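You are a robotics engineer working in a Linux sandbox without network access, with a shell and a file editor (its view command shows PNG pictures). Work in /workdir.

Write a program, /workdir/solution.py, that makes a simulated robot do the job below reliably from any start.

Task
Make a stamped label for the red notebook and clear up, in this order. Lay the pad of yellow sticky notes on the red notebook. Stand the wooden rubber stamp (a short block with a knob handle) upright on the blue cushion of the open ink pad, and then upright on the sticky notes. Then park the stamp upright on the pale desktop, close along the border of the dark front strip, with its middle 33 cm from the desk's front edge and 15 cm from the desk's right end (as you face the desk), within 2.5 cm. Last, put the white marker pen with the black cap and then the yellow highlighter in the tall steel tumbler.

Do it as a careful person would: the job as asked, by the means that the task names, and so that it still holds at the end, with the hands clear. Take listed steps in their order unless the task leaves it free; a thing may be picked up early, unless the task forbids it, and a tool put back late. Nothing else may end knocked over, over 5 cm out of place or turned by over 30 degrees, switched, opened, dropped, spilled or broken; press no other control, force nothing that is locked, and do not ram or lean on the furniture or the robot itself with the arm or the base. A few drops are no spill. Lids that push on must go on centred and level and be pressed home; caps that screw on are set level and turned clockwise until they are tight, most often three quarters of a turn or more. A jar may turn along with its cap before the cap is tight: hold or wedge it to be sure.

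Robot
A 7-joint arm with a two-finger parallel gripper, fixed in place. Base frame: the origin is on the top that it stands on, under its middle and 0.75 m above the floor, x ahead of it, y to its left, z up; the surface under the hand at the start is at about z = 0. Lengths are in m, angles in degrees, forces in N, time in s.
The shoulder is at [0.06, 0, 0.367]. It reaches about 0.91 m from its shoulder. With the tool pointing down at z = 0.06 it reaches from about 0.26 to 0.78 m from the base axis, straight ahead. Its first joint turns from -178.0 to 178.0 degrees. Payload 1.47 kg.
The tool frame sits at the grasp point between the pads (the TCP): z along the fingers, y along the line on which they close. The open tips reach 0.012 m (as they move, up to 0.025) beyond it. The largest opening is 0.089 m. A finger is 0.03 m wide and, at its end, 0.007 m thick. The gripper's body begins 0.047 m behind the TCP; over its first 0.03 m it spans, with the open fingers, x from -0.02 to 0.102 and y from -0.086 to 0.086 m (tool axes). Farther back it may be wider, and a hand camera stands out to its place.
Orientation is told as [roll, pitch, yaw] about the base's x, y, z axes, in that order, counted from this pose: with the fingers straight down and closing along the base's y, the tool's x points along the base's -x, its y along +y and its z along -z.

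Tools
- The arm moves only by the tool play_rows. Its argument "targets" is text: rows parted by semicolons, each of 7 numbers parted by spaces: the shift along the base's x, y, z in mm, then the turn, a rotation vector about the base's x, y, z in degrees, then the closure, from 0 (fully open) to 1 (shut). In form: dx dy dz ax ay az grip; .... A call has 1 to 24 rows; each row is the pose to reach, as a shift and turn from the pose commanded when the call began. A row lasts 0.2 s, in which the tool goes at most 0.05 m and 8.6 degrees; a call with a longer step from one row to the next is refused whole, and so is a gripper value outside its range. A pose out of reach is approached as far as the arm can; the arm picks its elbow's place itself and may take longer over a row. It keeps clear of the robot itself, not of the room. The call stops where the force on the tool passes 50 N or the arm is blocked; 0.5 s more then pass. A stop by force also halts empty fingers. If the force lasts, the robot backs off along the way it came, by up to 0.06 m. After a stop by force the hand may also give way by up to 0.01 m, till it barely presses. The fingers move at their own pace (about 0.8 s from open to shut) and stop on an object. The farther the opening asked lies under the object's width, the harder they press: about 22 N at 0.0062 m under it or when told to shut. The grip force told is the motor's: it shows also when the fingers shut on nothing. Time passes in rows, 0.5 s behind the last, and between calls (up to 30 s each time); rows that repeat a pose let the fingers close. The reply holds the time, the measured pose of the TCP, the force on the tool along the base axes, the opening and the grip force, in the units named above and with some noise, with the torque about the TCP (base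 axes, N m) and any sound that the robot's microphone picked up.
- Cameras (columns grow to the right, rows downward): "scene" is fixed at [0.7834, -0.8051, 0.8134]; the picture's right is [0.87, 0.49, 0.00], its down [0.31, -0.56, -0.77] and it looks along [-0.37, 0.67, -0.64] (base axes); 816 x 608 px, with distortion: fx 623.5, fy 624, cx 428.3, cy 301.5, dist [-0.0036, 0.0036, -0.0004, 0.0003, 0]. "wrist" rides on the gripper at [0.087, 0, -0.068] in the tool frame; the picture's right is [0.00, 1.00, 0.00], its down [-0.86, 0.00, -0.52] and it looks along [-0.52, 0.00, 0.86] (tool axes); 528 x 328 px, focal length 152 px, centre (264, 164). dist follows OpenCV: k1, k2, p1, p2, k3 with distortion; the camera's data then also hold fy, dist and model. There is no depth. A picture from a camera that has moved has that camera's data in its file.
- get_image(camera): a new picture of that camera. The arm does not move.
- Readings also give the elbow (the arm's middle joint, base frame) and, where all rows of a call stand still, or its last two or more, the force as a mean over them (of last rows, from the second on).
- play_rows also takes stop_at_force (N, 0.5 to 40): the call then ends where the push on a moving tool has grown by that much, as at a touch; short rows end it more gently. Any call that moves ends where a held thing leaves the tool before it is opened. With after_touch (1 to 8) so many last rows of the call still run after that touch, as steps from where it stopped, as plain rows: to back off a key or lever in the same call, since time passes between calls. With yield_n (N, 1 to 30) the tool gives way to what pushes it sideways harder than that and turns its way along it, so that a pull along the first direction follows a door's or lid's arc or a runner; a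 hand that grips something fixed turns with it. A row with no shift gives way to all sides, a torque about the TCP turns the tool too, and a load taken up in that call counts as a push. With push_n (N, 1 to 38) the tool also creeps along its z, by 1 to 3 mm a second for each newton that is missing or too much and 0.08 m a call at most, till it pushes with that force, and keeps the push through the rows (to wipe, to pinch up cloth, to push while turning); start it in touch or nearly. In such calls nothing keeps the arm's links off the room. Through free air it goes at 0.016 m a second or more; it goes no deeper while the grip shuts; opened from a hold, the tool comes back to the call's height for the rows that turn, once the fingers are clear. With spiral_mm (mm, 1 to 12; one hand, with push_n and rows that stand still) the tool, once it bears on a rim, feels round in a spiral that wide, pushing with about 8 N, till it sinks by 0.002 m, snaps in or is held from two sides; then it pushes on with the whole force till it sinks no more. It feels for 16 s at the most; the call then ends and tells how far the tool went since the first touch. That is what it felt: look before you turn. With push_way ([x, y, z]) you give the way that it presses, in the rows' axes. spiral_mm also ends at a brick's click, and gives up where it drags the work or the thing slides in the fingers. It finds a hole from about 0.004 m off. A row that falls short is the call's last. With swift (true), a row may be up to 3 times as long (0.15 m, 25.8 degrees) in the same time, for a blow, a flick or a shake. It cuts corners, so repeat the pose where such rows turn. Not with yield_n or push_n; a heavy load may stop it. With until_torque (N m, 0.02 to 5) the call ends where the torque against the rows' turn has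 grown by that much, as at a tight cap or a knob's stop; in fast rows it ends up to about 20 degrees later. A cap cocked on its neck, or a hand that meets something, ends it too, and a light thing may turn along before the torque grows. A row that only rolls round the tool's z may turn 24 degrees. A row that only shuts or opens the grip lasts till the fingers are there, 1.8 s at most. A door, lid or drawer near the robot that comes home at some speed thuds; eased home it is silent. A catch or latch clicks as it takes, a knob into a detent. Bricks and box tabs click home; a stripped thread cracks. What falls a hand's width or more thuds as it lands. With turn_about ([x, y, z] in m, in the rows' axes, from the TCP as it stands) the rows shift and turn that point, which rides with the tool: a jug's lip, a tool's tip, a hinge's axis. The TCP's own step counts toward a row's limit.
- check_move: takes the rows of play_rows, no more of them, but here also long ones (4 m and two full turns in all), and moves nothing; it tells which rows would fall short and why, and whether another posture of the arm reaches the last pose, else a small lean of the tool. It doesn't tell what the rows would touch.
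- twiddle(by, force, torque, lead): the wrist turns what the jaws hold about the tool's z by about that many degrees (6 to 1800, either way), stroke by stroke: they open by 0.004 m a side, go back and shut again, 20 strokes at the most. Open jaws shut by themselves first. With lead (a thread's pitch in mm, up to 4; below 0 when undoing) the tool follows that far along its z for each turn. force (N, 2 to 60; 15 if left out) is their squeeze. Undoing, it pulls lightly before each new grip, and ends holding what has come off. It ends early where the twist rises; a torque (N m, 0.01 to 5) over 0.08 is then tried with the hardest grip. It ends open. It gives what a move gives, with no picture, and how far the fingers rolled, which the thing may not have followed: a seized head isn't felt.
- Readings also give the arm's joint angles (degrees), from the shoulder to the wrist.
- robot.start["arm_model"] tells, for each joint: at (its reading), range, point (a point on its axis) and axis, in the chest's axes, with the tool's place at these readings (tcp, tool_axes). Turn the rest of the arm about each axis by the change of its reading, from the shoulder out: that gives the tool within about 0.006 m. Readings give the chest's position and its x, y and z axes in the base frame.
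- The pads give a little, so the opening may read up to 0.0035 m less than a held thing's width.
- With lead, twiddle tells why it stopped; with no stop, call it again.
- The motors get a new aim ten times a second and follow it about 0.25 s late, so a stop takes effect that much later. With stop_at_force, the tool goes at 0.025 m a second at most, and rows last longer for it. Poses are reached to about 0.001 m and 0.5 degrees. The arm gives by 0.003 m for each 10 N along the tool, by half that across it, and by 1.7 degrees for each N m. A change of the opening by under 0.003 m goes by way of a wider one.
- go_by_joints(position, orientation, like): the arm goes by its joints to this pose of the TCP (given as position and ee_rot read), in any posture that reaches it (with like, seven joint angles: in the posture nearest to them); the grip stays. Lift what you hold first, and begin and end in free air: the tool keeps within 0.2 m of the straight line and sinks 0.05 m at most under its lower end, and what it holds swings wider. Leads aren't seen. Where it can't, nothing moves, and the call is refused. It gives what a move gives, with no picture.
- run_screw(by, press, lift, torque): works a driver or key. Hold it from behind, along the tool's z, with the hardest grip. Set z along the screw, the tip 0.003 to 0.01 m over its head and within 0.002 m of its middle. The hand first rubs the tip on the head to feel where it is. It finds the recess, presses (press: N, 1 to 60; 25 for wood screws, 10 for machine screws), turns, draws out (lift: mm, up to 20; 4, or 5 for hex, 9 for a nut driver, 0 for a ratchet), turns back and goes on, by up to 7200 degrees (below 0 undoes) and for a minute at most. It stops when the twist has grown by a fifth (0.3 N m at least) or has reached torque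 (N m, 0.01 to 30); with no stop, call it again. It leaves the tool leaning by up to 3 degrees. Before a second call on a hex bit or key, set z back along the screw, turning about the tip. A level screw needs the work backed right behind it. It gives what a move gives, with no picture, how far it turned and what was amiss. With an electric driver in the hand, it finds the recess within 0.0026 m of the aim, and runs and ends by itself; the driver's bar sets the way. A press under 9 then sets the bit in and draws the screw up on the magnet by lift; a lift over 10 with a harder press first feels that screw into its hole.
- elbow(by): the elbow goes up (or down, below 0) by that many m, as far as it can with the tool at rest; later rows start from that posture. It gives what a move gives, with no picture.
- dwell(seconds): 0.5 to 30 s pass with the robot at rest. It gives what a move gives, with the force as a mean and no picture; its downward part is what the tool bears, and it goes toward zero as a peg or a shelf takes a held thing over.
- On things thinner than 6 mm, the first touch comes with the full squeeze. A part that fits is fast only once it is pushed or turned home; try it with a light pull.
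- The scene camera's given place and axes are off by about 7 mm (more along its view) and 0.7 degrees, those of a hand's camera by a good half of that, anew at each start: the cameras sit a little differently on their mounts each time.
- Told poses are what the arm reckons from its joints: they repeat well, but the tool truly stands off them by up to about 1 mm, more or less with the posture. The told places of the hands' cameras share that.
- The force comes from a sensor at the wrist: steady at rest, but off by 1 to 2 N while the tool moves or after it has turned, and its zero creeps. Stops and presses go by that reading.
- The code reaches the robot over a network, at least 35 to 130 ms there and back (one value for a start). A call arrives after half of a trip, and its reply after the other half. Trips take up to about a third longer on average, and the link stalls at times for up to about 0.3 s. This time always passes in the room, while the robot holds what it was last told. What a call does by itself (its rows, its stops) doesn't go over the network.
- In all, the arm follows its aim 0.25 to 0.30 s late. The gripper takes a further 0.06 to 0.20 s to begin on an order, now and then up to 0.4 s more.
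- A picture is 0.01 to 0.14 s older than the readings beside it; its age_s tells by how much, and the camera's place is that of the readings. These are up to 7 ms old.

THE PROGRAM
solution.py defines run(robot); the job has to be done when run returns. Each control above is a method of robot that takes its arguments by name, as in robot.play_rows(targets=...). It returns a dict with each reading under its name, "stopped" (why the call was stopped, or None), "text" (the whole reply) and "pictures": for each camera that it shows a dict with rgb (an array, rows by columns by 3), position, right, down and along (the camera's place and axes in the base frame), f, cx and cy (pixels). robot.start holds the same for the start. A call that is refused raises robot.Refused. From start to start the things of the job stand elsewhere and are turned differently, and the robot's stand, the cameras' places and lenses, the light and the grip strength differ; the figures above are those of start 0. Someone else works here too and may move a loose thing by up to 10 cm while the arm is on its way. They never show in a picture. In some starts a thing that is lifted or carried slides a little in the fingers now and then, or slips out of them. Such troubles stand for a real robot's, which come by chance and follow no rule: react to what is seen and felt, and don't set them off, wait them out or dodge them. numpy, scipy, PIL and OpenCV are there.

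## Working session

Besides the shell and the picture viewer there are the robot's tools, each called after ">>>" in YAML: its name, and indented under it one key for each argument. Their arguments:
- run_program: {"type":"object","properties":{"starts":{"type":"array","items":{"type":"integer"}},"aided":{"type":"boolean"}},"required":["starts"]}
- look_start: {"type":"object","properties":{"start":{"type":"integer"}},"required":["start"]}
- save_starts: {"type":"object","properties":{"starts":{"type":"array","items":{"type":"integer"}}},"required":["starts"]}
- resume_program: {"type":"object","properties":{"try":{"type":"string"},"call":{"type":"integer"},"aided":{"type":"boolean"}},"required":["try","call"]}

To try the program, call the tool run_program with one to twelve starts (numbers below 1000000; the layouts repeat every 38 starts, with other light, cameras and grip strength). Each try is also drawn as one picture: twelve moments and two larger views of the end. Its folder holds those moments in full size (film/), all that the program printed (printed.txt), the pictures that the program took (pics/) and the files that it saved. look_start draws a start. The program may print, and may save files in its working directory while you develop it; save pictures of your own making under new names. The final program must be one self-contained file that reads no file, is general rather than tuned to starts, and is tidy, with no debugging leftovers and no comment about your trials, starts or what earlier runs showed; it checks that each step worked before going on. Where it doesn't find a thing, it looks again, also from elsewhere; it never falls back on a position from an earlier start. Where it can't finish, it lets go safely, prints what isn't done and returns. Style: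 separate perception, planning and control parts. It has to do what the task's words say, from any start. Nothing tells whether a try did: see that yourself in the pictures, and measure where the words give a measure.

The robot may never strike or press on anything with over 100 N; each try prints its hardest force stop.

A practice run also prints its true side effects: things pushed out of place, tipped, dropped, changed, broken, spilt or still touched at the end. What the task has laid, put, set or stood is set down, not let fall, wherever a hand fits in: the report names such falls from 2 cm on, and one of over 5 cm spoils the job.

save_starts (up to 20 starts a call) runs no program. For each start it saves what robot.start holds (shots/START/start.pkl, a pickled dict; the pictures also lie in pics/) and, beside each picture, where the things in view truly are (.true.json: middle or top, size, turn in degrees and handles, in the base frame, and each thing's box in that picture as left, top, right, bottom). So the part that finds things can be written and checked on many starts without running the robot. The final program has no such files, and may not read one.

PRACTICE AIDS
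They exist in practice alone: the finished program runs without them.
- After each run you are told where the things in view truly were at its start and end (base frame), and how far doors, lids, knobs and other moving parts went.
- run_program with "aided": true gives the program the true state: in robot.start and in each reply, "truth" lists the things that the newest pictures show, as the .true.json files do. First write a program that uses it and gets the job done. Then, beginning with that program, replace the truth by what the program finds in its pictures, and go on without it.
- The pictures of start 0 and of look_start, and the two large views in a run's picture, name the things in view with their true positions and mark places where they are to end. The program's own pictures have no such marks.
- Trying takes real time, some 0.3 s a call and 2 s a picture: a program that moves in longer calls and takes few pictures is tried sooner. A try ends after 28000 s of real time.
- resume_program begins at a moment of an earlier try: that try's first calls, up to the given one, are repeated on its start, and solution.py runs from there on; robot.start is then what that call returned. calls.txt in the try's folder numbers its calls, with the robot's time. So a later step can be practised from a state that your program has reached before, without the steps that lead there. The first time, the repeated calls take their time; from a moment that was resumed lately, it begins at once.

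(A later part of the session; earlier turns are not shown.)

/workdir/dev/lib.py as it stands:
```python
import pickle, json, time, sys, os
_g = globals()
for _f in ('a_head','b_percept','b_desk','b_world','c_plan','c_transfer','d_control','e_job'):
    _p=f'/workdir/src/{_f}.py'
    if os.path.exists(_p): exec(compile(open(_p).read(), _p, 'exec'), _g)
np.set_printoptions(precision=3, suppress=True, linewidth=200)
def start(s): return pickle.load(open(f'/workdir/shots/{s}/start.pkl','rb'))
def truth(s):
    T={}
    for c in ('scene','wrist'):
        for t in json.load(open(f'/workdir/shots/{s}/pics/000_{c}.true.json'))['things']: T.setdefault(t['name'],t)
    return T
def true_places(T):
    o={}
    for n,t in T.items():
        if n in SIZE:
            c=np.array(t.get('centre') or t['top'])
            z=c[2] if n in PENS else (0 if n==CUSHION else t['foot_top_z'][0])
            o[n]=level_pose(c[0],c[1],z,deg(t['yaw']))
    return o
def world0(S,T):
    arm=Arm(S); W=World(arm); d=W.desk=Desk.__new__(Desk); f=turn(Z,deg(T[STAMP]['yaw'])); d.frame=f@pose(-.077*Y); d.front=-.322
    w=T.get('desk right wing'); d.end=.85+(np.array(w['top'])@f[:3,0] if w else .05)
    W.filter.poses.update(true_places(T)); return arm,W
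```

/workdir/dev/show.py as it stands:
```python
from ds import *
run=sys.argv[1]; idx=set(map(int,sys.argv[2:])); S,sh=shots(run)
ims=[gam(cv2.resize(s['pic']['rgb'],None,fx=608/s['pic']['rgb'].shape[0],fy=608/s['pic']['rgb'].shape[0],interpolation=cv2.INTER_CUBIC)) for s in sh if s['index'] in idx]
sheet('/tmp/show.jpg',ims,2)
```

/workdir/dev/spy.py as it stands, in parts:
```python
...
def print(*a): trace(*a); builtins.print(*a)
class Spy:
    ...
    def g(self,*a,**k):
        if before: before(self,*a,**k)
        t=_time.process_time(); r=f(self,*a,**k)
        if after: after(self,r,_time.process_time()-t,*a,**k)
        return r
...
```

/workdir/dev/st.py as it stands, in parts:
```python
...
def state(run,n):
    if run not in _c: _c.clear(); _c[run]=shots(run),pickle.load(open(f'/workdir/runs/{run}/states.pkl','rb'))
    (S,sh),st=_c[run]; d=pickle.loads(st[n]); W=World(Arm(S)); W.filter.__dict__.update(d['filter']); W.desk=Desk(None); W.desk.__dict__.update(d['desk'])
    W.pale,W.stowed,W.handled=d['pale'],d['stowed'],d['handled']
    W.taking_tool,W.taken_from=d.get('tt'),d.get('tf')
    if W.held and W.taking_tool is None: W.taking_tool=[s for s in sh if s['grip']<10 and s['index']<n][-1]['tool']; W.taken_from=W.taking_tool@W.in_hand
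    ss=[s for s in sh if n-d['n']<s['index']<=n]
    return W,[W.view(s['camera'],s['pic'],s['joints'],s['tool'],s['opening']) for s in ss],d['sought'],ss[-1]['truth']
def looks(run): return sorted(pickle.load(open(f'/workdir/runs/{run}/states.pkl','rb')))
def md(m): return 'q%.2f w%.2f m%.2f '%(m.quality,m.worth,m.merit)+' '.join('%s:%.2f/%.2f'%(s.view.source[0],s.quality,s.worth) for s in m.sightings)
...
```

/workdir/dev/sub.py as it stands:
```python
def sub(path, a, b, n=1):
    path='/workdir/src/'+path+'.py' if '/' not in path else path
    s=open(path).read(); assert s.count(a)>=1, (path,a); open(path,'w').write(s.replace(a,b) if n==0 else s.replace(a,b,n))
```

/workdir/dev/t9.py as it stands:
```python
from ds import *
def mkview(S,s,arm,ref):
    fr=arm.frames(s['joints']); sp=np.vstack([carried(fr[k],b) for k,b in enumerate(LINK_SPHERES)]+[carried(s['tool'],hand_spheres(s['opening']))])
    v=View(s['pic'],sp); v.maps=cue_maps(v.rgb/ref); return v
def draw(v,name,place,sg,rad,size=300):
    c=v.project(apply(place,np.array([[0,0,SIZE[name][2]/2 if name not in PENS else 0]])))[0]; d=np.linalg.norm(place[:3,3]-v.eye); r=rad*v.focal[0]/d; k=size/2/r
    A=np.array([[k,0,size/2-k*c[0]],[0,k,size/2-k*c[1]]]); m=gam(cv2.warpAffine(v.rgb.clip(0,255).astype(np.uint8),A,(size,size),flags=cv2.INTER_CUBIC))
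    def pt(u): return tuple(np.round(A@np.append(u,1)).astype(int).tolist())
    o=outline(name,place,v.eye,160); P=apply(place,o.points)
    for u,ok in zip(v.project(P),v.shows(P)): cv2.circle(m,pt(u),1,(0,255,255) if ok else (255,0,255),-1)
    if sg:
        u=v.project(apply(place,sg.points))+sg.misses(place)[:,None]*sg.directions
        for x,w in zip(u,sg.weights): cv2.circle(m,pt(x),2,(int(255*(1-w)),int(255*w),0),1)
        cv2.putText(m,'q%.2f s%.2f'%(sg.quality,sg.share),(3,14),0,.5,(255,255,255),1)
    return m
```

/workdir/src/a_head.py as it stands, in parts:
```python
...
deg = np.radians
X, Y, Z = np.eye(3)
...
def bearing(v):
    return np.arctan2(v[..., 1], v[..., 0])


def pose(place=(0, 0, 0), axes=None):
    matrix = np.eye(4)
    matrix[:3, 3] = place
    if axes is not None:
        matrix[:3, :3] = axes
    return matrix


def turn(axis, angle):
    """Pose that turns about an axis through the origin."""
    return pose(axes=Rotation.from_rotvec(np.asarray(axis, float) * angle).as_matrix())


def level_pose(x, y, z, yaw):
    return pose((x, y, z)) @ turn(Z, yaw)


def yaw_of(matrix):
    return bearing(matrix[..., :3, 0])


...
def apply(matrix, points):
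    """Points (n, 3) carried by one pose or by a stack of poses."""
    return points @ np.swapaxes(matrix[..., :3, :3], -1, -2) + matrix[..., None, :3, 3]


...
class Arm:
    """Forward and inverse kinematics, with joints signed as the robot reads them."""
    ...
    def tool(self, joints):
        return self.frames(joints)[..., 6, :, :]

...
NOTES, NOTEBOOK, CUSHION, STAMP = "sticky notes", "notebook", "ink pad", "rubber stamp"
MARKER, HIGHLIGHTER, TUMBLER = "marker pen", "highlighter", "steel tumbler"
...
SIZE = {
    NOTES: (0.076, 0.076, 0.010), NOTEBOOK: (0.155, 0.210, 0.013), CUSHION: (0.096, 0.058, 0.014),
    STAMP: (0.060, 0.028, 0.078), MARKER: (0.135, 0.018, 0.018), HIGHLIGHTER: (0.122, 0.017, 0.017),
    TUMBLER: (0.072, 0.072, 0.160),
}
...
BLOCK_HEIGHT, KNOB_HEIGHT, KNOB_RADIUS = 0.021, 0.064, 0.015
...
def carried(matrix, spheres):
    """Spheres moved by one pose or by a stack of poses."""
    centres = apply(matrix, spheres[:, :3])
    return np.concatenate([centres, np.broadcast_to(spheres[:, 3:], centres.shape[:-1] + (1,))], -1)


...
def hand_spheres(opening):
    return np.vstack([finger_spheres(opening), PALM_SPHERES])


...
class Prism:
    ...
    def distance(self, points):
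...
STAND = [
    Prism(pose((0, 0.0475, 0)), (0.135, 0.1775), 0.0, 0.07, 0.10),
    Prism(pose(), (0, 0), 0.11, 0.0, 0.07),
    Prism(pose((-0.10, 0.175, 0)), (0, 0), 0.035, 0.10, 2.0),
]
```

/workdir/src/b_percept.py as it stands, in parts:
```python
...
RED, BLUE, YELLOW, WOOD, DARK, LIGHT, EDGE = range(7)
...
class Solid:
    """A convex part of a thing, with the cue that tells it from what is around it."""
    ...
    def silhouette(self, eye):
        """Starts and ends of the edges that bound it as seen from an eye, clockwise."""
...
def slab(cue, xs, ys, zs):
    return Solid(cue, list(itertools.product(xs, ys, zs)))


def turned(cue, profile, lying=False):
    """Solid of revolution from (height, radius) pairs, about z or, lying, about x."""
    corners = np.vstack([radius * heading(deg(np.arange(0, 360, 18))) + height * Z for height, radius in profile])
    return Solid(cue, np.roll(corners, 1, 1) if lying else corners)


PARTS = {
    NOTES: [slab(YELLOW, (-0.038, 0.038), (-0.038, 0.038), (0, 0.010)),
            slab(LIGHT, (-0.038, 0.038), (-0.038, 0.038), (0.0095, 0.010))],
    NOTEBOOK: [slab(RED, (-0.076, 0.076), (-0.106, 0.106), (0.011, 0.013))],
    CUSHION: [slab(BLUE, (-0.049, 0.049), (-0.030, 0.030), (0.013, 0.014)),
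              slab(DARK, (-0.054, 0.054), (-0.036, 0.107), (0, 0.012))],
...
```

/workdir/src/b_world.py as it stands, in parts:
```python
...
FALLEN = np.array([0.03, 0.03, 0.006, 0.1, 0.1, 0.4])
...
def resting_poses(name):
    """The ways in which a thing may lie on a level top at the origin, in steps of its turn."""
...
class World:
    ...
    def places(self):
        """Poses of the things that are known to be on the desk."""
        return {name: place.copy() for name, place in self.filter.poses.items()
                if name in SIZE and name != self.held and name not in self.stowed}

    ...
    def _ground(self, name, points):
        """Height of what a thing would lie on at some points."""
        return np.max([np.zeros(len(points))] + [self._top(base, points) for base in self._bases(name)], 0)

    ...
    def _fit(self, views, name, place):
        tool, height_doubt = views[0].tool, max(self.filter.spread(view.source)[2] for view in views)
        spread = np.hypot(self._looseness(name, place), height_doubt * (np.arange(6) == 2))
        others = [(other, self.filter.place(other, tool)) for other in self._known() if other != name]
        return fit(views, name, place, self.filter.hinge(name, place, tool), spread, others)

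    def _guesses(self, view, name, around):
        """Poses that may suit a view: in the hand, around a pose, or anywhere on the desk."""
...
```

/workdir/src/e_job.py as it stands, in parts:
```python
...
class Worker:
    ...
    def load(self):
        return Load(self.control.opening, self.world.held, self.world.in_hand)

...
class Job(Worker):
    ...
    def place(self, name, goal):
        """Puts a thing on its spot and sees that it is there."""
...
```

```bash
cd /workdir/dev; export OMP_NUM_THREADS=1 OPENBLAS_NUM_THREADS=1; cat > u8.py <<'E'
from ds import *
for run in sorted(glob.glob('/workdir/runs/01[24]*/log.pkl')):
    L=pickle.load(open(run,'rb')); arm=Arm(L[0][2]); best=[]; shown=0
    for i,(n,kw,r) in enumerate(L):
        if 'position' not in r: continue
        q=deg(r['joint angles']); h=carried(arm.tool(q),hand_spheres(r['finger_gap'])); g=STAND[0].distance(h[:,:3])-h[:,3]
        bad=any(k.startswith('out of reach') for k in r)
        if bad and shown<1: shown+=1; print(run[14:26],i,'BAD gap %.4f'%g.min(),hand_spheres(r['finger_gap'])[g.argmin()],[v for k,v in r.items() if k.startswith('out of reach')][0][:200])
        if not bad: best.append((round(g.min(),4),i,hand_spheres(r['finger_gap'])[g.argmin()].round(3).tolist()))
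    print(run[14:26],min(best))
E
python3 u8.py; python3 show.py 014_start19 228 231 234 235 237 
```

```text
012_start18/ (np.float64(0.0164), 136, [0.0, -0.022, -0.12, 0.04])
012_start38/ (np.float64(0.0361), 149, [0.087, 0.0, -0.072, 0.023])
014_start10/ (np.float64(0.1746), 34, [0.0, -0.022, -0.12, 0.04])
014_start13/ (np.float64(0.075), 137, [0.013, -0.045, -0.055, 0.009])
014_start19/ (np.float64(0.0202), 302, [0.087, 0.0, -0.072, 0.023])
014_start22/ 119 BAD gap 0.0112 [ 0.     0.029 -0.022  0.014] row 4 (row 4: the arm would meet the robot's body; short by 0.015 m and 0.0 degrees)
014_start22/ (np.float64(0.0147), 134, [0.087, 0.0, -0.072, 0.023])
014_start35/ (np.float64(0.031), 97, [-0.012, 0.022, 0.021, 0.004])
014_start37/ 145 BAD gap 0.0129 [ 0.     0.047 -0.05   0.013] row 4 (row 4: the arm would meet the robot's body; short by 0.014 m and 0.0 degrees)
014_start37/ (np.float64(0.0327), 142, [-0.008, 0.025, 0.003, 0.007])
```

View /tmp/show.jpg

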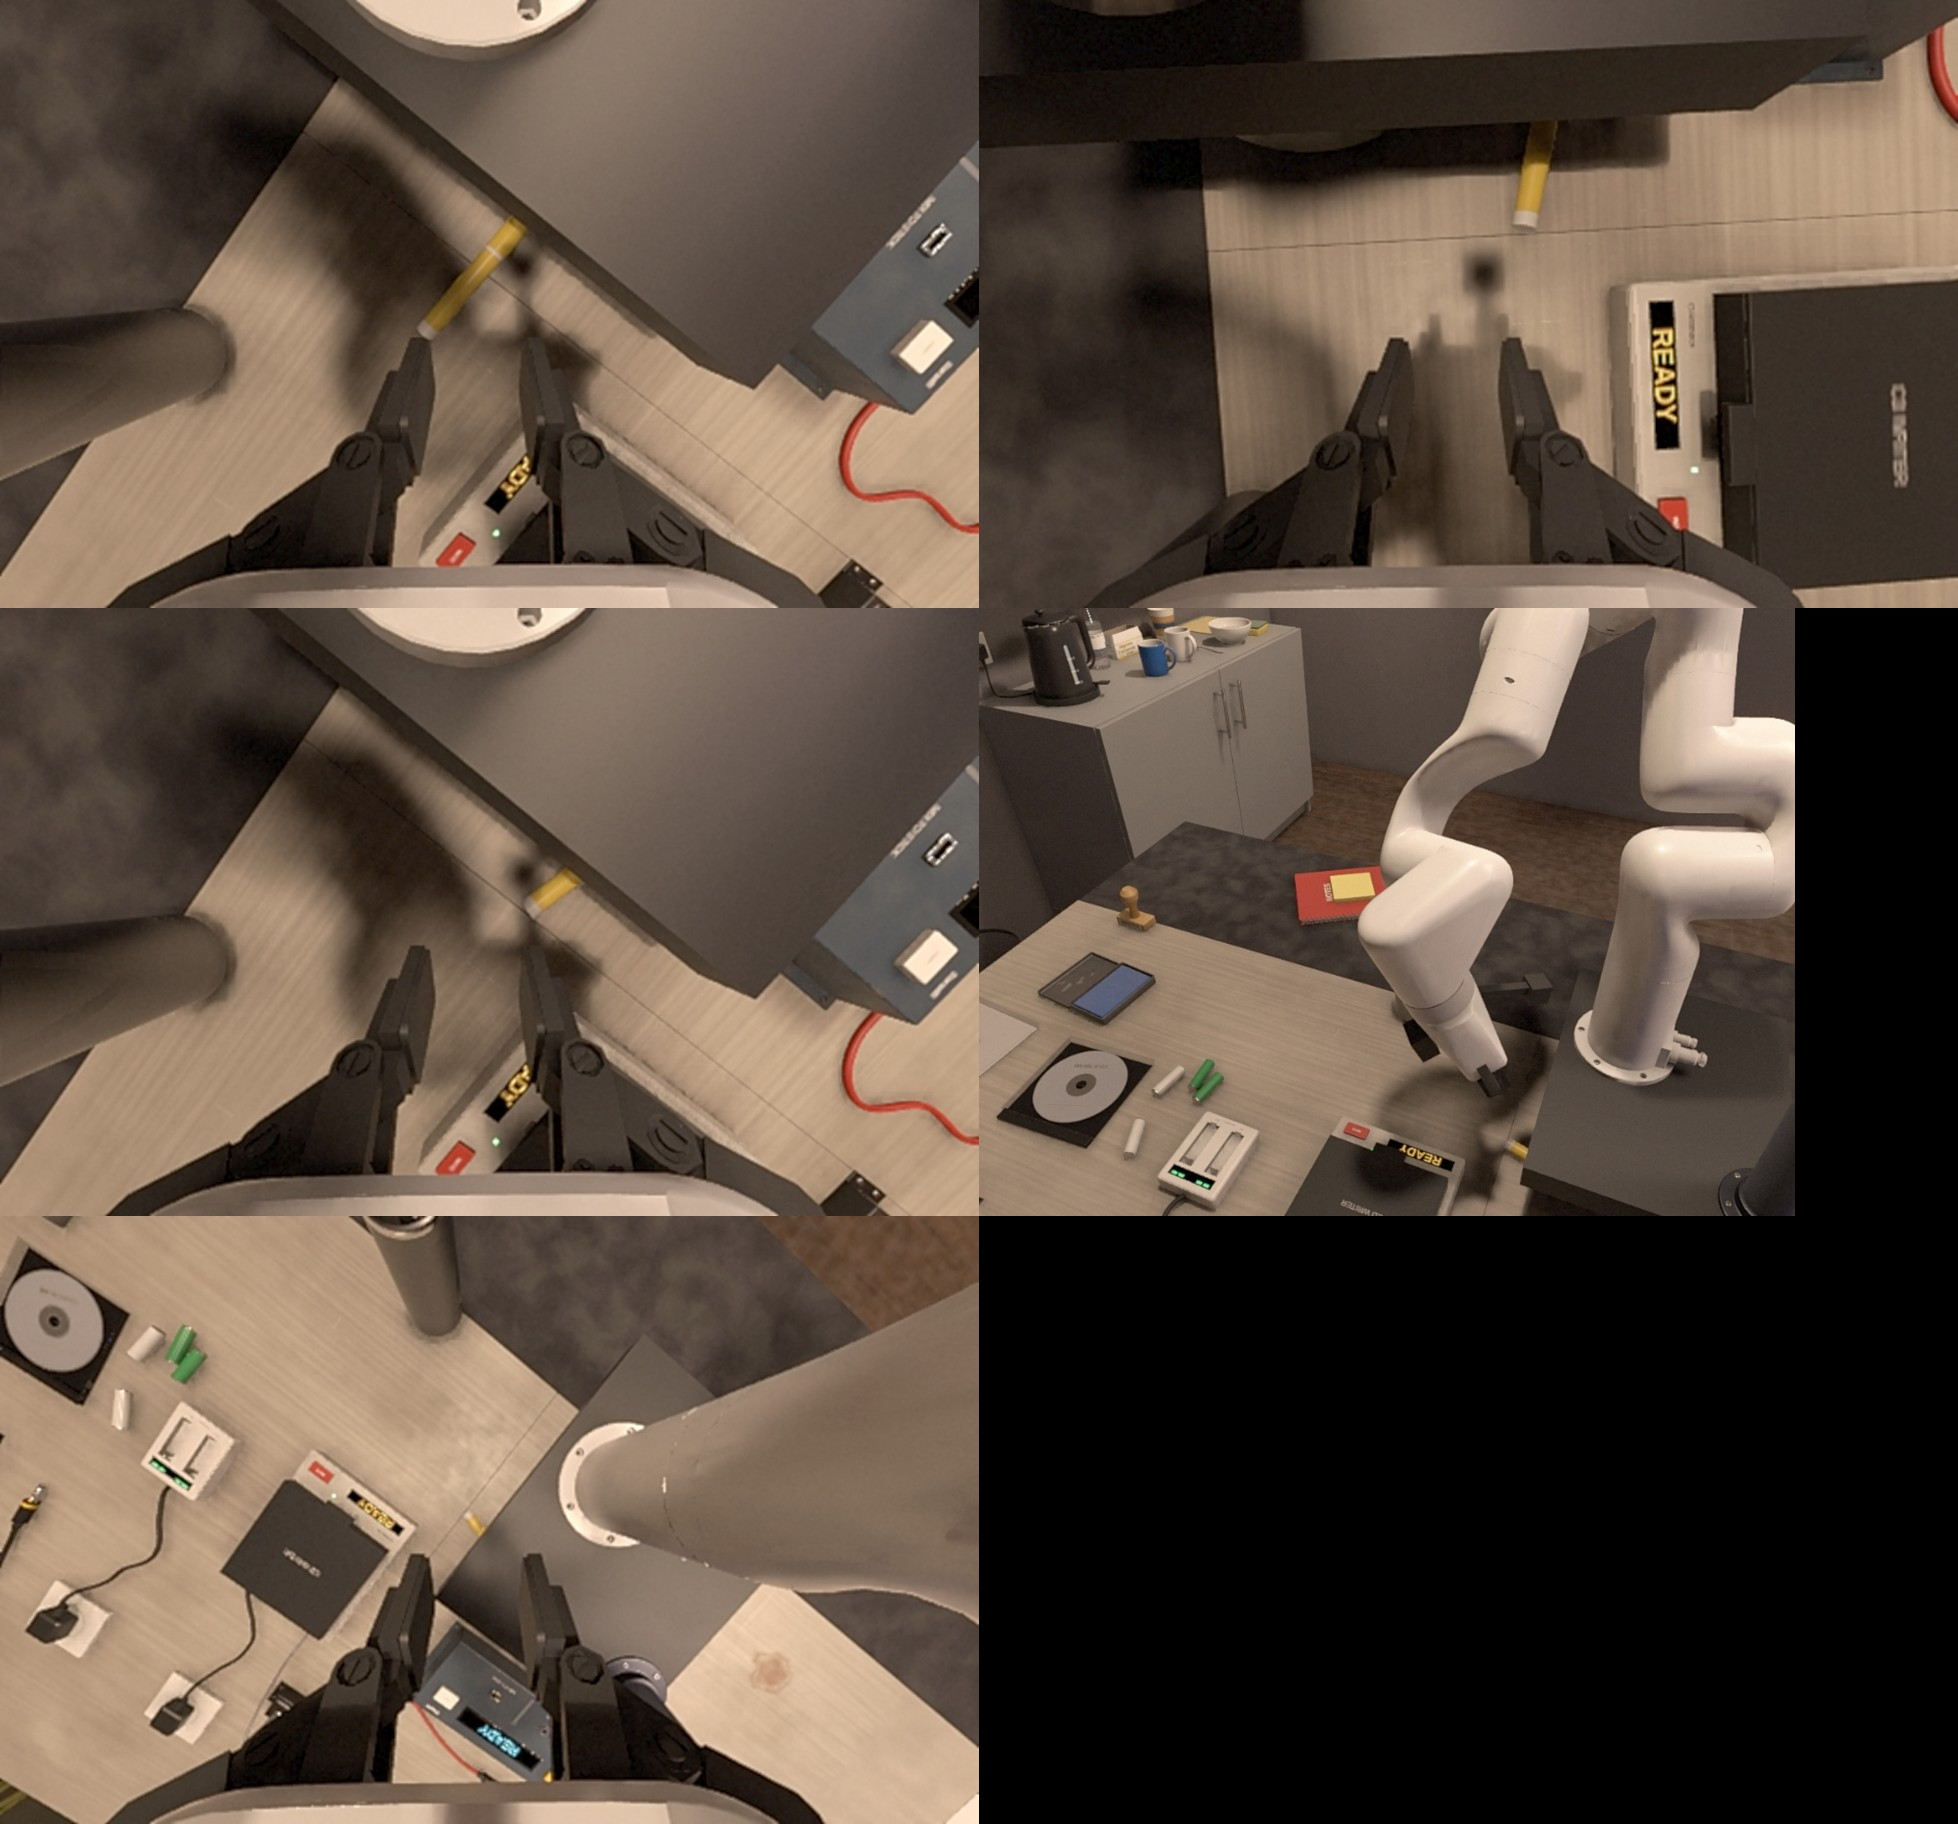

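```bash
cd /workdir/dev; export OMP_NUM_THREADS=1 OPENBLAS_NUM_THREADS=1; python3 - <<'E'
from sub import sub
sub('b_percept','''    STAMP: [slab(WOOD, (-0.030, 0.030), (-0.014, 0.014), (0.004, BLOCK_HEIGHT)),
            turned(WOOD, [(BLOCK_HEIGHT, 0.007), (0.05, 0.007)]),
            turned(WOOD, [(0.046, 0.007), (0.056, 0.0125), (KNOB_HEIGHT, KNOB_RADIUS), (0.073, 0.013), (0.078, 0.009)])],
''','''    STAMP: [turned(WOOD, [(0.046, 0.007), (0.056, 0.0125), (KNOB_HEIGHT, KNOB_RADIUS), (0.073, 0.013), (0.078, 0.009)]),
            turned(WOOD, [(BLOCK_HEIGHT, 0.007), (0.05, 0.007)]),
            slab(WOOD, (-0.030, 0.030), (-0.014, 0.014), (0.004, BLOCK_HEIGHT))],
''')
sub('b_percept','''STAND_PLATE = slab(''','''# One side of the stamp's block bears a white label, which may face up when the stamp lies.
LYING_STAMP = PARTS[STAMP][:2] + [Solid(EDGE, PARTS[STAMP][2].corners)]
STAND_PLATE = slab(''')
sub('b_percept','''    eye = (eye - place[:3, 3]) @ place[:3, :3]
    edges = [part.silhouette(eye) for part in PARTS[name]]
''','''    parts = LYING_STAMP if name == STAMP and place[2, 2] < 0.5 else PARTS[name]
    eye = (eye - place[:3, 3]) @ place[:3, :3]
    edges = [part.silhouette(eye) for part in parts]
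''')
sub('b_percept','for part in PARTS[name]])[owners[edge]]','for part in parts])[owners[edge]]')
sub('b_percept','enumerate(PARTS[name] if len(edges) > 1 else ())','enumerate(parts if len(edges) > 1 else ())')
sub('b_percept','0.25 * SIZE[name][0] * heading','0.2 * SIZE[name][0] * heading')
sub('b_world','''        rests += [(pose((0, 0.035, width / 2)) @ turn(X, deg(89)), 360),
                  (pose((0.045, 0, 0.029)) @ turn(Y, deg(-103)), 360)]''','''        rests += [(pose((0, KNOB_HEIGHT, KNOB_RADIUS)) @ turn(X, deg(90)), 360),
                  (pose((KNOB_HEIGHT, 0, 0.029)) @ turn(Y, deg(-103)), 360)]''')
sub('b_world','''        height = self._ground(name, place[None, :3, 3])[0]
        return level_pose(*place[:2, 3], height, yaw_of(place)) @ resting_poses(name)[0][0]
''','''        rest = max((way[0] for way in resting_poses(name)), key=lambda rest: np.abs(rest[2, :3]) @ np.abs(place[2, :3]))
        axis, height = 0 if rest[2, 2] > 0.5 else 2, self._ground(name, place[None, :3, 3])[0] + rest[2, 3]
        return level_pose(*place[:2, 3], height, bearing(place[:3, axis]) - bearing(rest[:3, axis])) @ pose(axes=rest[:3, :3])
''')
sub('b_world','''STANDING if level and (name != STAMP or place[2, 2] > 0.9) else FALLEN''','''STANDING if level else FALLEN''')
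E
cat > u7.py <<'E'
from st import *
for run,lo,hi,stp in (('014_start10',92,260,3),('014_start22',50,105,2),('014_start13',45,92,2)):
  out=[]
  for n in [n for n in looks(run) if lo<=n<=hi][::stp]:
    W,vs,so,T=state(run,n); c=np.array(T[STAMP]['centre'])
    if W.held or STAMP not in W.handled: continue
    ms=[W._fit(vs,STAMP,p) for p in W._guesses(vs[0],STAMP,pose(c))]
    up=max((m.merit for m in ms if m.place[2,2]>.8),default=0); ly=max((m.merit for m in ms if m.place[2,2]<.8),default=0)
    b=max(ms,key=lambda m:m.merit,default=None)
    out.append('%d%s %.2f/%.2f e%.0f'%(n,vs[0].source[0],up,ly,1000*np.linalg.norm(apply(b.place,.039*Z[None])[0]-c) if b else -1))
  print(run,' | '.join(out))
for n in (231,234,235,237):
    W,vs,so,T=state('014_start19',n); c=true_places(T)[HIGHLIGHTER]
    print(n,'true',md(W._fit(vs,HIGHLIGHTER,c)),[(md(m),m.place[:2,3]) for m in [W._fit(vs,HIGHLIGHTER,p) for p in W._guesses(vs[0],HIGHLIGHTER,W.places()[HIGHLIGHTER])]],c[:2,3])
E
python3 u7.py
```

```text
014_start10 92w 0.15/0.28 e2 | 100w 0.25/0.40 e2 | 111w 0.27/0.39 e2 | 119w 0.40/0.47 e2 | 126w 0.17/0.32 e2 | 133w 0.33/0.36 e1 | 141w 0.24/0.38 e2 | 149w 0.34/0.49 e2 | 155w 0.43/0.48 e2 | 162w 0.16/0.37 e2 | 169w 0.18/0.39 e1 | 177w 0.22/0.38 e1 | 185w 0.43/0.47 e2 | 192w 0.15/0.41 e2 | 199w 0.19/0.40 e1 | 207w 0.26/0.35 e2 | 215w 0.39/0.48 e2 | 221w 0.10/0.37 e1 | 231w 0.32/0.46 e1 | 240w 0.42/0.50 e1 | 247w 0.10/0.36 e1 | 254w 0.39/0.39 e27
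014_start22 51w 0.48/0.19 e2 | 55w 0.55/0.18 e2 | 70w 0.54/0.16 e1 | 74w 0.40/0.24 e3 | 88w 0.47/0.03 e1 | 94w 0.43/0.05 e1
014_start13 53w 0.56/0.23 e2 | 58w 0.53/0.15 e1 | 72w 0.42/0.12 e4 | 77w 0.50/0.05 e4 | 91w 0.33/0.11 e4
231 true q0.68 w0.60 m0.17 w:0.68/0.60 [('q0.37 w0.86 m-0.03 w:0.37/0.86', array([0.159, 0.132])), ('q0.53 w0.68 m0.09 w:0.53/0.68', array([0.124, 0.141])), ('q0.37 w0.86 m-0.03 w:0.37/0.86', array([0.16 , 0.132]))] [0.109 0.145]
234 true q0.87 w0.47 m0.22 w:0.87/0.47 [('q0.46 w0.68 m0.04 w:0.46/0.68', array([0.143, 0.137])), ('q0.44 w0.63 m0.03 w:0.44/0.63', array([0.132, 0.139])), ('q0.35 w0.64 m-0.03 w:0.35/0.64', array([0.156, 0.134]))] [0.109 0.145]
235 true q0.85 w0.32 m0.14 s:0.85/0.32 [('q0.32 w1.00 m-0.08 s:0.32/1.00', array([0.253, 0.186])), ('q0.28 w1.00 m-0.12 s:0.28/1.00', array([0.255, 0.187])), ('q0.24 w1.00 m-0.16 s:0.24/1.00', array([0.256, 0.181]))] [0.109 0.145]
237 true q0.85 w0.31 m0.14 w:0.85/0.31 [('q0.25 w0.74 m-0.11 w:0.25/0.74', array([0.251, 0.193]))] [0.109 0.145]
```

```bash
cd /workdir && wc -l src/* && cat build.sh && cat src/a_head.py
```

```text
  331 src/a_head.py
   86 src/b_desk.py
  349 src/b_percept.py
  309 src/b_world.py
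  242 src/c_plan.py
  225 src/c_transfer.py
  113 src/d_control.py
  345 src/e_job.py
 2000 total
#!/bin/sh
cd /workdir
cat src/a_head.py src/b_percept.py src/b_desk.py src/b_world.py src/c_plan.py src/c_transfer.py src/d_control.py src/e_job.py > solution.py
[ "$1" = dev ] && cat dev/spy.py >> solution.py
python3 -c "import ast;ast.parse(open('solution.py').read())" && wc -l solution.py
"""Stamp a label for the red notebook and clear up the desk.

The file has five parts: geometry (poses and the arm's kinematics), perception
(pictures to poses of things), planning (grasps, postures and paths), control
(calls to the robot) and the job itself. Lengths are in metres and angles in
radians, except where the robot's interface asks for other units.
"""
import itertools
from dataclasses import dataclass, replace
from functools import cached_property

import cv2
import numpy as np
from scipy import ndimage
from scipy.spatial import ConvexHull
from scipy.sparse.csgraph import dijkstra
from scipy.spatial.transform import Rotation

deg = np.radians
X, Y, Z = np.eye(3)


class Trouble(Exception):
    """A step didn't work; the caller may look again and retry."""


# =============================================================================
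# Geometry
# =============================================================================

def unit(v):
    v = np.asarray(v, float)
    return v / np.maximum(np.linalg.norm(v, axis=-1, keepdims=True), 1e-12)


def dot(a, b):
    return np.einsum("...i,...i->...", a, b)


def wrap(angle, period=2 * np.pi):
    return (angle + period / 2) % period - period / 2


def heading(angle):
    """Level unit vector(s) at an angle from the x axis."""
    return np.stack([np.cos(angle), np.sin(angle), np.zeros_like(angle, float)], -1)


def bearing(v):
    return np.arctan2(v[..., 1], v[..., 0])


def pose(place=(0, 0, 0), axes=None):
    matrix = np.eye(4)
    matrix[:3, 3] = place
    if axes is not None:
        matrix[:3, :3] = axes
    return matrix


def turn(axis, angle):
    """Pose that turns about an axis through the origin."""
    return pose(axes=Rotation.from_rotvec(np.asarray(axis, float) * angle).as_matrix())


def level_pose(x, y, z, yaw):
    return pose((x, y, z)) @ turn(Z, yaw)


def yaw_of(matrix):
    return bearing(matrix[..., :3, 0])


def shifted(matrix, shift):
    moved = np.array(matrix, float)
    moved[..., :3, 3] += shift
    return moved


def apply(matrix, points):
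    """Points (n, 3) carried by one pose or by a stack of poses."""
    return points @ np.swapaxes(matrix[..., :3, :3], -1, -2) + matrix[..., None, :3, 3]


def pose_gap(a, b):
    """Distance and angle between two poses."""
    angle = Rotation.from_matrix(a[:3, :3] @ b[:3, :3].T).magnitude()
    return np.linalg.norm(a[:3, 3] - b[:3, 3]), angle


def tool_pose(place, azimuth, tilt=0.0, roll=0.0):
    """Tool pointing down, tilted towards an azimuth with the camera on top, then rolled."""
    down = pose(axes=np.diag([1.0, -1.0, -1.0]))
    return pose(place) @ turn(Z, azimuth) @ turn(Y, -tilt) @ down @ turn(Z, roll)


class Arm:
    """Forward and inverse kinematics, with joints signed as the robot reads them."""

    UPPER, UPPER_OFFSET = 0.293, 0.0525
    FORE, FORE_OFFSET = 0.3425, 0.0775
    HAND, HAND_OFFSET = 0.247, 0.076
    LEAST_BEND = deg(4)
    WRIST_ANGLES = deg(np.arange(0, 360, 2.0))

    def __init__(self, start):
        model = start["arm_model"]
        self.shoulder = np.add(start["chest position"], model["point"][0])
        self.limits = deg(model["range"])
        self.links = [
            pose(offset) @ turn(X, deg(twist)) for offset, twist in (
                (self.shoulder, 0), ((0, 0, 0), -90), ((0, -self.UPPER, 0), 90),
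                ((self.UPPER_OFFSET, 0, 0), 90), ((self.FORE_OFFSET, -self.FORE, 0), 90),
                ((0, 0, 0), 90), ((self.HAND_OFFSET, self.HAND, 0), -90))]

    def frames(self, joints):
        """Poses (..., 7, 4, 4) of the links; the last one is the tool's."""
        angles = np.array(joints, float)
        angles[..., 3] = np.pi - angles[..., 3]
        spins = np.zeros(angles.shape + (4, 4))
        spins[..., 0, 0] = spins[..., 1, 1] = np.cos(angles)
        spins[..., 1, 0] = np.sin(angles)
        spins[..., 0, 1] = -spins[..., 1, 0]
        spins[..., 2, 2] = spins[..., 3, 3] = 1
        frames, frame = [], np.eye(4)
        for k, link in enumerate(self.links):
            frame = frame @ link @ spins[..., k, :, :]
            frames.append(frame)
        return np.stack(frames, -3)

    def tool(self, joints):
        return self.frames(joints)[..., 6, :, :]

    def outward(self, place):
        """Azimuth of a place as seen from the shoulder."""
        return bearing(np.asarray(place) - self.shoulder)

    def _triangle(self, wrist):
        """Line from shoulder to wrist, its normals, and the two links' angles to it."""
        upper = np.hypot(self.UPPER, self.UPPER_OFFSET)
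        fore = np.hypot(self.FORE, self.FORE_OFFSET)
        span = np.linalg.norm(wrist - self.shoulder, axis=-1)
        line = (wrist - self.shoulder) / span[..., None]
        up = unit(Z - line * line[..., 2:])
        at_shoulder = np.arccos((upper ** 2 + span ** 2 - fore ** 2) / (2 * upper * span))
        at_wrist = np.arccos((fore ** 2 + span ** 2 - upper ** 2) / (2 * fore * span))
        at_wrist[at_shoulder + at_wrist < self.LEAST_BEND] = np.nan
        return (line, up, np.cross(line, up),
                at_shoulder + np.arctan2(self.UPPER_OFFSET, self.UPPER),
                at_wrist + np.arctan2(self.FORE_OFFSET, self.FORE))

    @np.errstate(invalid="ignore")
    def postures(self, tools, swivels=None):
        """Joint angles (n, m, 7) and elbow swivels (n, m) for n tool poses; nan where none.

        The last joint's angle is swept. With swivels, only the postures nearest
        to these elbow angles are kept, for either way round of the wrist.
        """
        x, y, z, place = (tools[:, None, :3, k] for k in range(4))
        last = np.broadcast_to(np.tile(self.WRIST_ANGLES, 2), (len(tools), 2 * len(self.WRIST_ANGLES)))
        side = np.broadcast_to(np.repeat([1.0, -1.0], len(self.WRIST_ANGLES)), last.shape)

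        def solve():
            offset = np.cos(last)[..., None] * x - np.sin(last)[..., None] * y
            axis6 = np.cross(offset, z)
            triangle = self._triangle(place - self.HAND * z - self.HAND_OFFSET * offset)
            line, up, across, _, fore_angle = triangle
            a, b = dot(up, axis6), dot(across, axis6)
            spread = np.arccos(dot(line, axis6) / np.tan(fore_angle) / np.hypot(a, b))
            return axis6, triangle, wrap(np.arctan2(b, a) + side * spread)

        axis6, (line, up, across, upper_angle, fore_angle), swivel = solve()
        if swivels is not None:
            wanted = np.tile(swivels, 2)[:, None]
            ways = np.repeat([1.0, -1.0], len(swivels))[:, None]

            def nearest(miss):
                return np.argmin(np.nan_to_num(miss, nan=9), -1)[..., None]

            miss = np.where(side[:, None] == ways, abs(swivel[:, None] - wanted), np.nan)
            finer = last[0][nearest(miss)] + deg(np.linspace(-1, 1, 9))
            last, side = finer.reshape(len(tools), -1), np.repeat(ways, 9)
            miss = abs(solve()[2].reshape(finer.shape) - wanted)
            last, side = np.take_along_axis(finer, nearest(miss), -1)[..., 0], ways[:, 0]
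            axis6, (line, up, across, upper_angle, fore_angle), swivel = solve()

        bulge = np.cos(swivel)[..., None] * up + np.sin(swivel)[..., None] * across
        axis3 = np.cos(upper_angle)[..., None] * line + np.sin(upper_angle)[..., None] * bulge
        axis5 = np.cos(fore_angle)[..., None] * line - np.sin(fore_angle)[..., None] * bulge
        axis4 = np.cross(bulge, line)
        axis2 = unit(np.cross(Z, axis3))
        axis2 = np.where(dot(axis2, axis4)[..., None] < 0, -axis2, axis2)

        def between(a, b, axis):
            return np.arctan2(dot(np.cross(a, b), axis), dot(a, b))

        joints = np.stack([
            between(Y, axis2, Z), between(Z, axis3, axis2), between(axis2, axis4, axis3),
            upper_angle + fore_angle, between(axis4, axis6, axis5), between(axis5, z, axis6),
            wrap(last)], -1)
        joints[~(self.leeway(joints) > 0)] = np.nan
        return joints, swivel

    def leeway(self, joints):
        """Smallest angle that is left to any joint's end."""
        return np.minimum(joints - self.limits[:, 0], self.limits[:, 1] - joints).min(-1)

    def bend(self, joints):
        """How far the elbow is from being stretched."""
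        return (joints[..., 3] - np.arctan2(self.UPPER_OFFSET, self.UPPER)
                - np.arctan2(self.FORE_OFFSET, self.FORE))

    def nearest(self, tool, joints):
        """The posture for a tool pose that is nearest to the given joint angles, or None."""
        options = self.postures(tool[None])[0][0]
        effort = np.linalg.norm(options - joints, axis=1)
        return None if np.isnan(effort).all() else options[np.nanargmin(effort)]


# Shapes. A thing's frame has its origin in the middle of its foot, x along its
# length and z up; a pen's origin is its middle, with x towards the cap.

NOTES, NOTEBOOK, CUSHION, STAMP = "sticky notes", "notebook", "ink pad", "rubber stamp"
MARKER, HIGHLIGHTER, TUMBLER = "marker pen", "highlighter", "steel tumbler"
PENS = (MARKER, HIGHLIGHTER)
SIZE = {
    NOTES: (0.076, 0.076, 0.010), NOTEBOOK: (0.155, 0.210, 0.013), CUSHION: (0.096, 0.058, 0.014),
    STAMP: (0.060, 0.028, 0.078), MARKER: (0.135, 0.018, 0.018), HIGHLIGHTER: (0.122, 0.017, 0.017),
    TUMBLER: (0.072, 0.072, 0.160),
}
SYMMETRY = {NOTES: 90, NOTEBOOK: 180, STAMP: 180, TUMBLER: 10}
BLOCK_HEIGHT, KNOB_HEIGHT, KNOB_RADIUS = 0.021, 0.064, 0.015
TUMBLER_BORE, TUMBLER_FLOOR = 0.031, 0.007
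FULL_OPENING, FINGER_HALF_WIDTH = 0.089, 0.015
OPEN_WIDTH = {NOTES: FULL_OPENING, STAMP: 0.062, MARKER: 0.036, HIGHLIGHTER: 0.036}
HELD_WIDTH = {NOTES: 0.076, STAMP: 0.030, MARKER: 0.018, HIGHLIGHTER: 0.017}
WRIST_CAMERA = np.array([0.087, 0, -0.068])


def beads(path, radius, spacing):
    """Spheres (x, y, z, radius) strung along a polyline."""
    path = np.asarray(path, float)
    centres = [path[:1]]
    for a, b in zip(path, path[1:]):
        centres.append(np.linspace(a, b, int(np.ceil(np.linalg.norm(b - a) / spacing)) + 1)[1:])
    centres = np.vstack(centres)
    return np.column_stack([centres, np.full(len(centres), radius)])


def carried(matrix, spheres):
    """Spheres moved by one pose or by a stack of poses."""
    centres = apply(matrix, spheres[:, :3])
    return np.concatenate([centres, np.broadcast_to(spheres[:, 3:], centres.shape[:-1] + (1,))], -1)


LINK_SPHERES = [
    beads([(0, 0, -0.23), (0, 0, 0)], 0.053, 0.046),
    beads([(0, 0, 0.08), (0, -0.11, 0.08), (0, -0.11, 0), (0, -0.21, 0)], 0.050, 0.055),
    beads([(0, 0, -0.04), (0.0525, 0, 0)], 0.048, 0.07),
    beads([(0, 0, 0.07), (0.0775, -0.07, 0.07), (0.0775, -0.08, 0), (0.0775, -0.16, 0)], 0.046, 0.04),
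    np.vstack([beads([(0, 0, -0.14)], 0.042, 1),
               beads([(0, 0.03, -0.1), (0, 0.06, -0.07), (0, 0.06, 0)], 0.033, 0.035)]),
    beads([(0, 0, 0.03), (0, 0, -0.01), (0.076, -0.005, 0), (0.076, 0.085, 0)], 0.043, 0.04),
]


def fingertip(opening):
    """How far the fingers' ends reach beyond the TCP; they ride on swinging links."""
    return np.sqrt(0.055 ** 2 - (opening / 2 - 0.009) ** 2) - 0.030


def finger_spheres(opening):
    tip, face = fingertip(opening), opening / 2
    finger = [(x, face + 0.0035, tip - back, 0.0035)
              for x in (-0.0115, 0, 0.0115) for back in (0.0035, 0.011)]
    finger += [(x, face + 0.007, tip - back, 0.007) for x in (-0.008, 0.008) for back in (0.021, 0.032)]
    finger += [(0, face + 0.011, tip - 0.046, 0.014), (0, face + 0.02, tip - 0.059, 0.013),
               (0, face + 0.029, tip - 0.074, 0.013)]
    return np.vstack([finger, np.multiply(finger, (1, -1, 1, 1))])


PALM_SPHERES = np.array(
    [(x, y, -0.055, 0.009) for x in (-0.013, 0.013) for y in np.linspace(-0.045, 0.045, 7)]
    + [(0, y, z, r) for z, r in ((-0.082, 0.031), (-0.12, 0.04)) for y in (-0.022, 0.022)]
    + [(0.087, 0, -0.072, 0.023), (0.06, 0, -0.097, 0.014), (-0.038, 0, -0.105, 0.028),
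       (0, -0.042, -0.162, 0.017)])


def hand_spheres(opening):
    return np.vstack([finger_spheres(opening), PALM_SPHERES])


def thing_spheres(name):
    """Spheres that fill a thing which can be carried."""
    length, width, height = SIZE[name]
    if name in PENS:
        end = (length - width) / 2
        return beads([(-end, 0, 0), (end, 0, 0)], width / 2, 0.015)
    radius = min(height, BLOCK_HEIGHT) / 2
    spheres = [(x * (length / 2 - radius / 2), y * (width / 2 - radius / 2), radius, radius)
               for x in (-1, 0, 1) for y in (-1, 1)]
    if name == STAMP:
        spheres += [(0, 0, 0.04, 0.011), (0, 0, KNOB_HEIGHT, KNOB_RADIUS)]
    return np.array(spheres)


@dataclass
class Prism:
    """Upright obstacle: a rectangle grown by a radius, between two heights, maybe bored out."""
    frame: np.ndarray
    half: tuple
    radius: float
    bottom: float
    top: float
    bore: float = 0.0

    def distance(self, points):
        offset = points[..., :2] - self.frame[:2, 3]
        local = np.abs(offset @ heading(yaw_of(self.frame) + np.array([0, np.pi / 2]))[:, :2].T) - self.half
        outside = np.maximum(local, 0)
        across = np.hypot(outside[..., 0], outside[..., 1]) + np.minimum(np.maximum(local[..., 0], local[..., 1]), 0)
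        across = np.maximum(across - self.radius, self.bore - across) if self.bore else across - self.radius
        along = np.maximum(self.bottom - points[..., 2], points[..., 2] - self.top)
        return np.hypot(np.maximum(across, 0), np.maximum(along, 0)) + np.minimum(np.maximum(across, along), 0)


STAND = [
    Prism(pose((0, 0.0475, 0)), (0.135, 0.1775), 0.0, 0.07, 0.10),
    Prism(pose(), (0, 0), 0.11, 0.0, 0.07),
    Prism(pose((-0.10, 0.175, 0)), (0, 0), 0.035, 0.10, 2.0),
]
```

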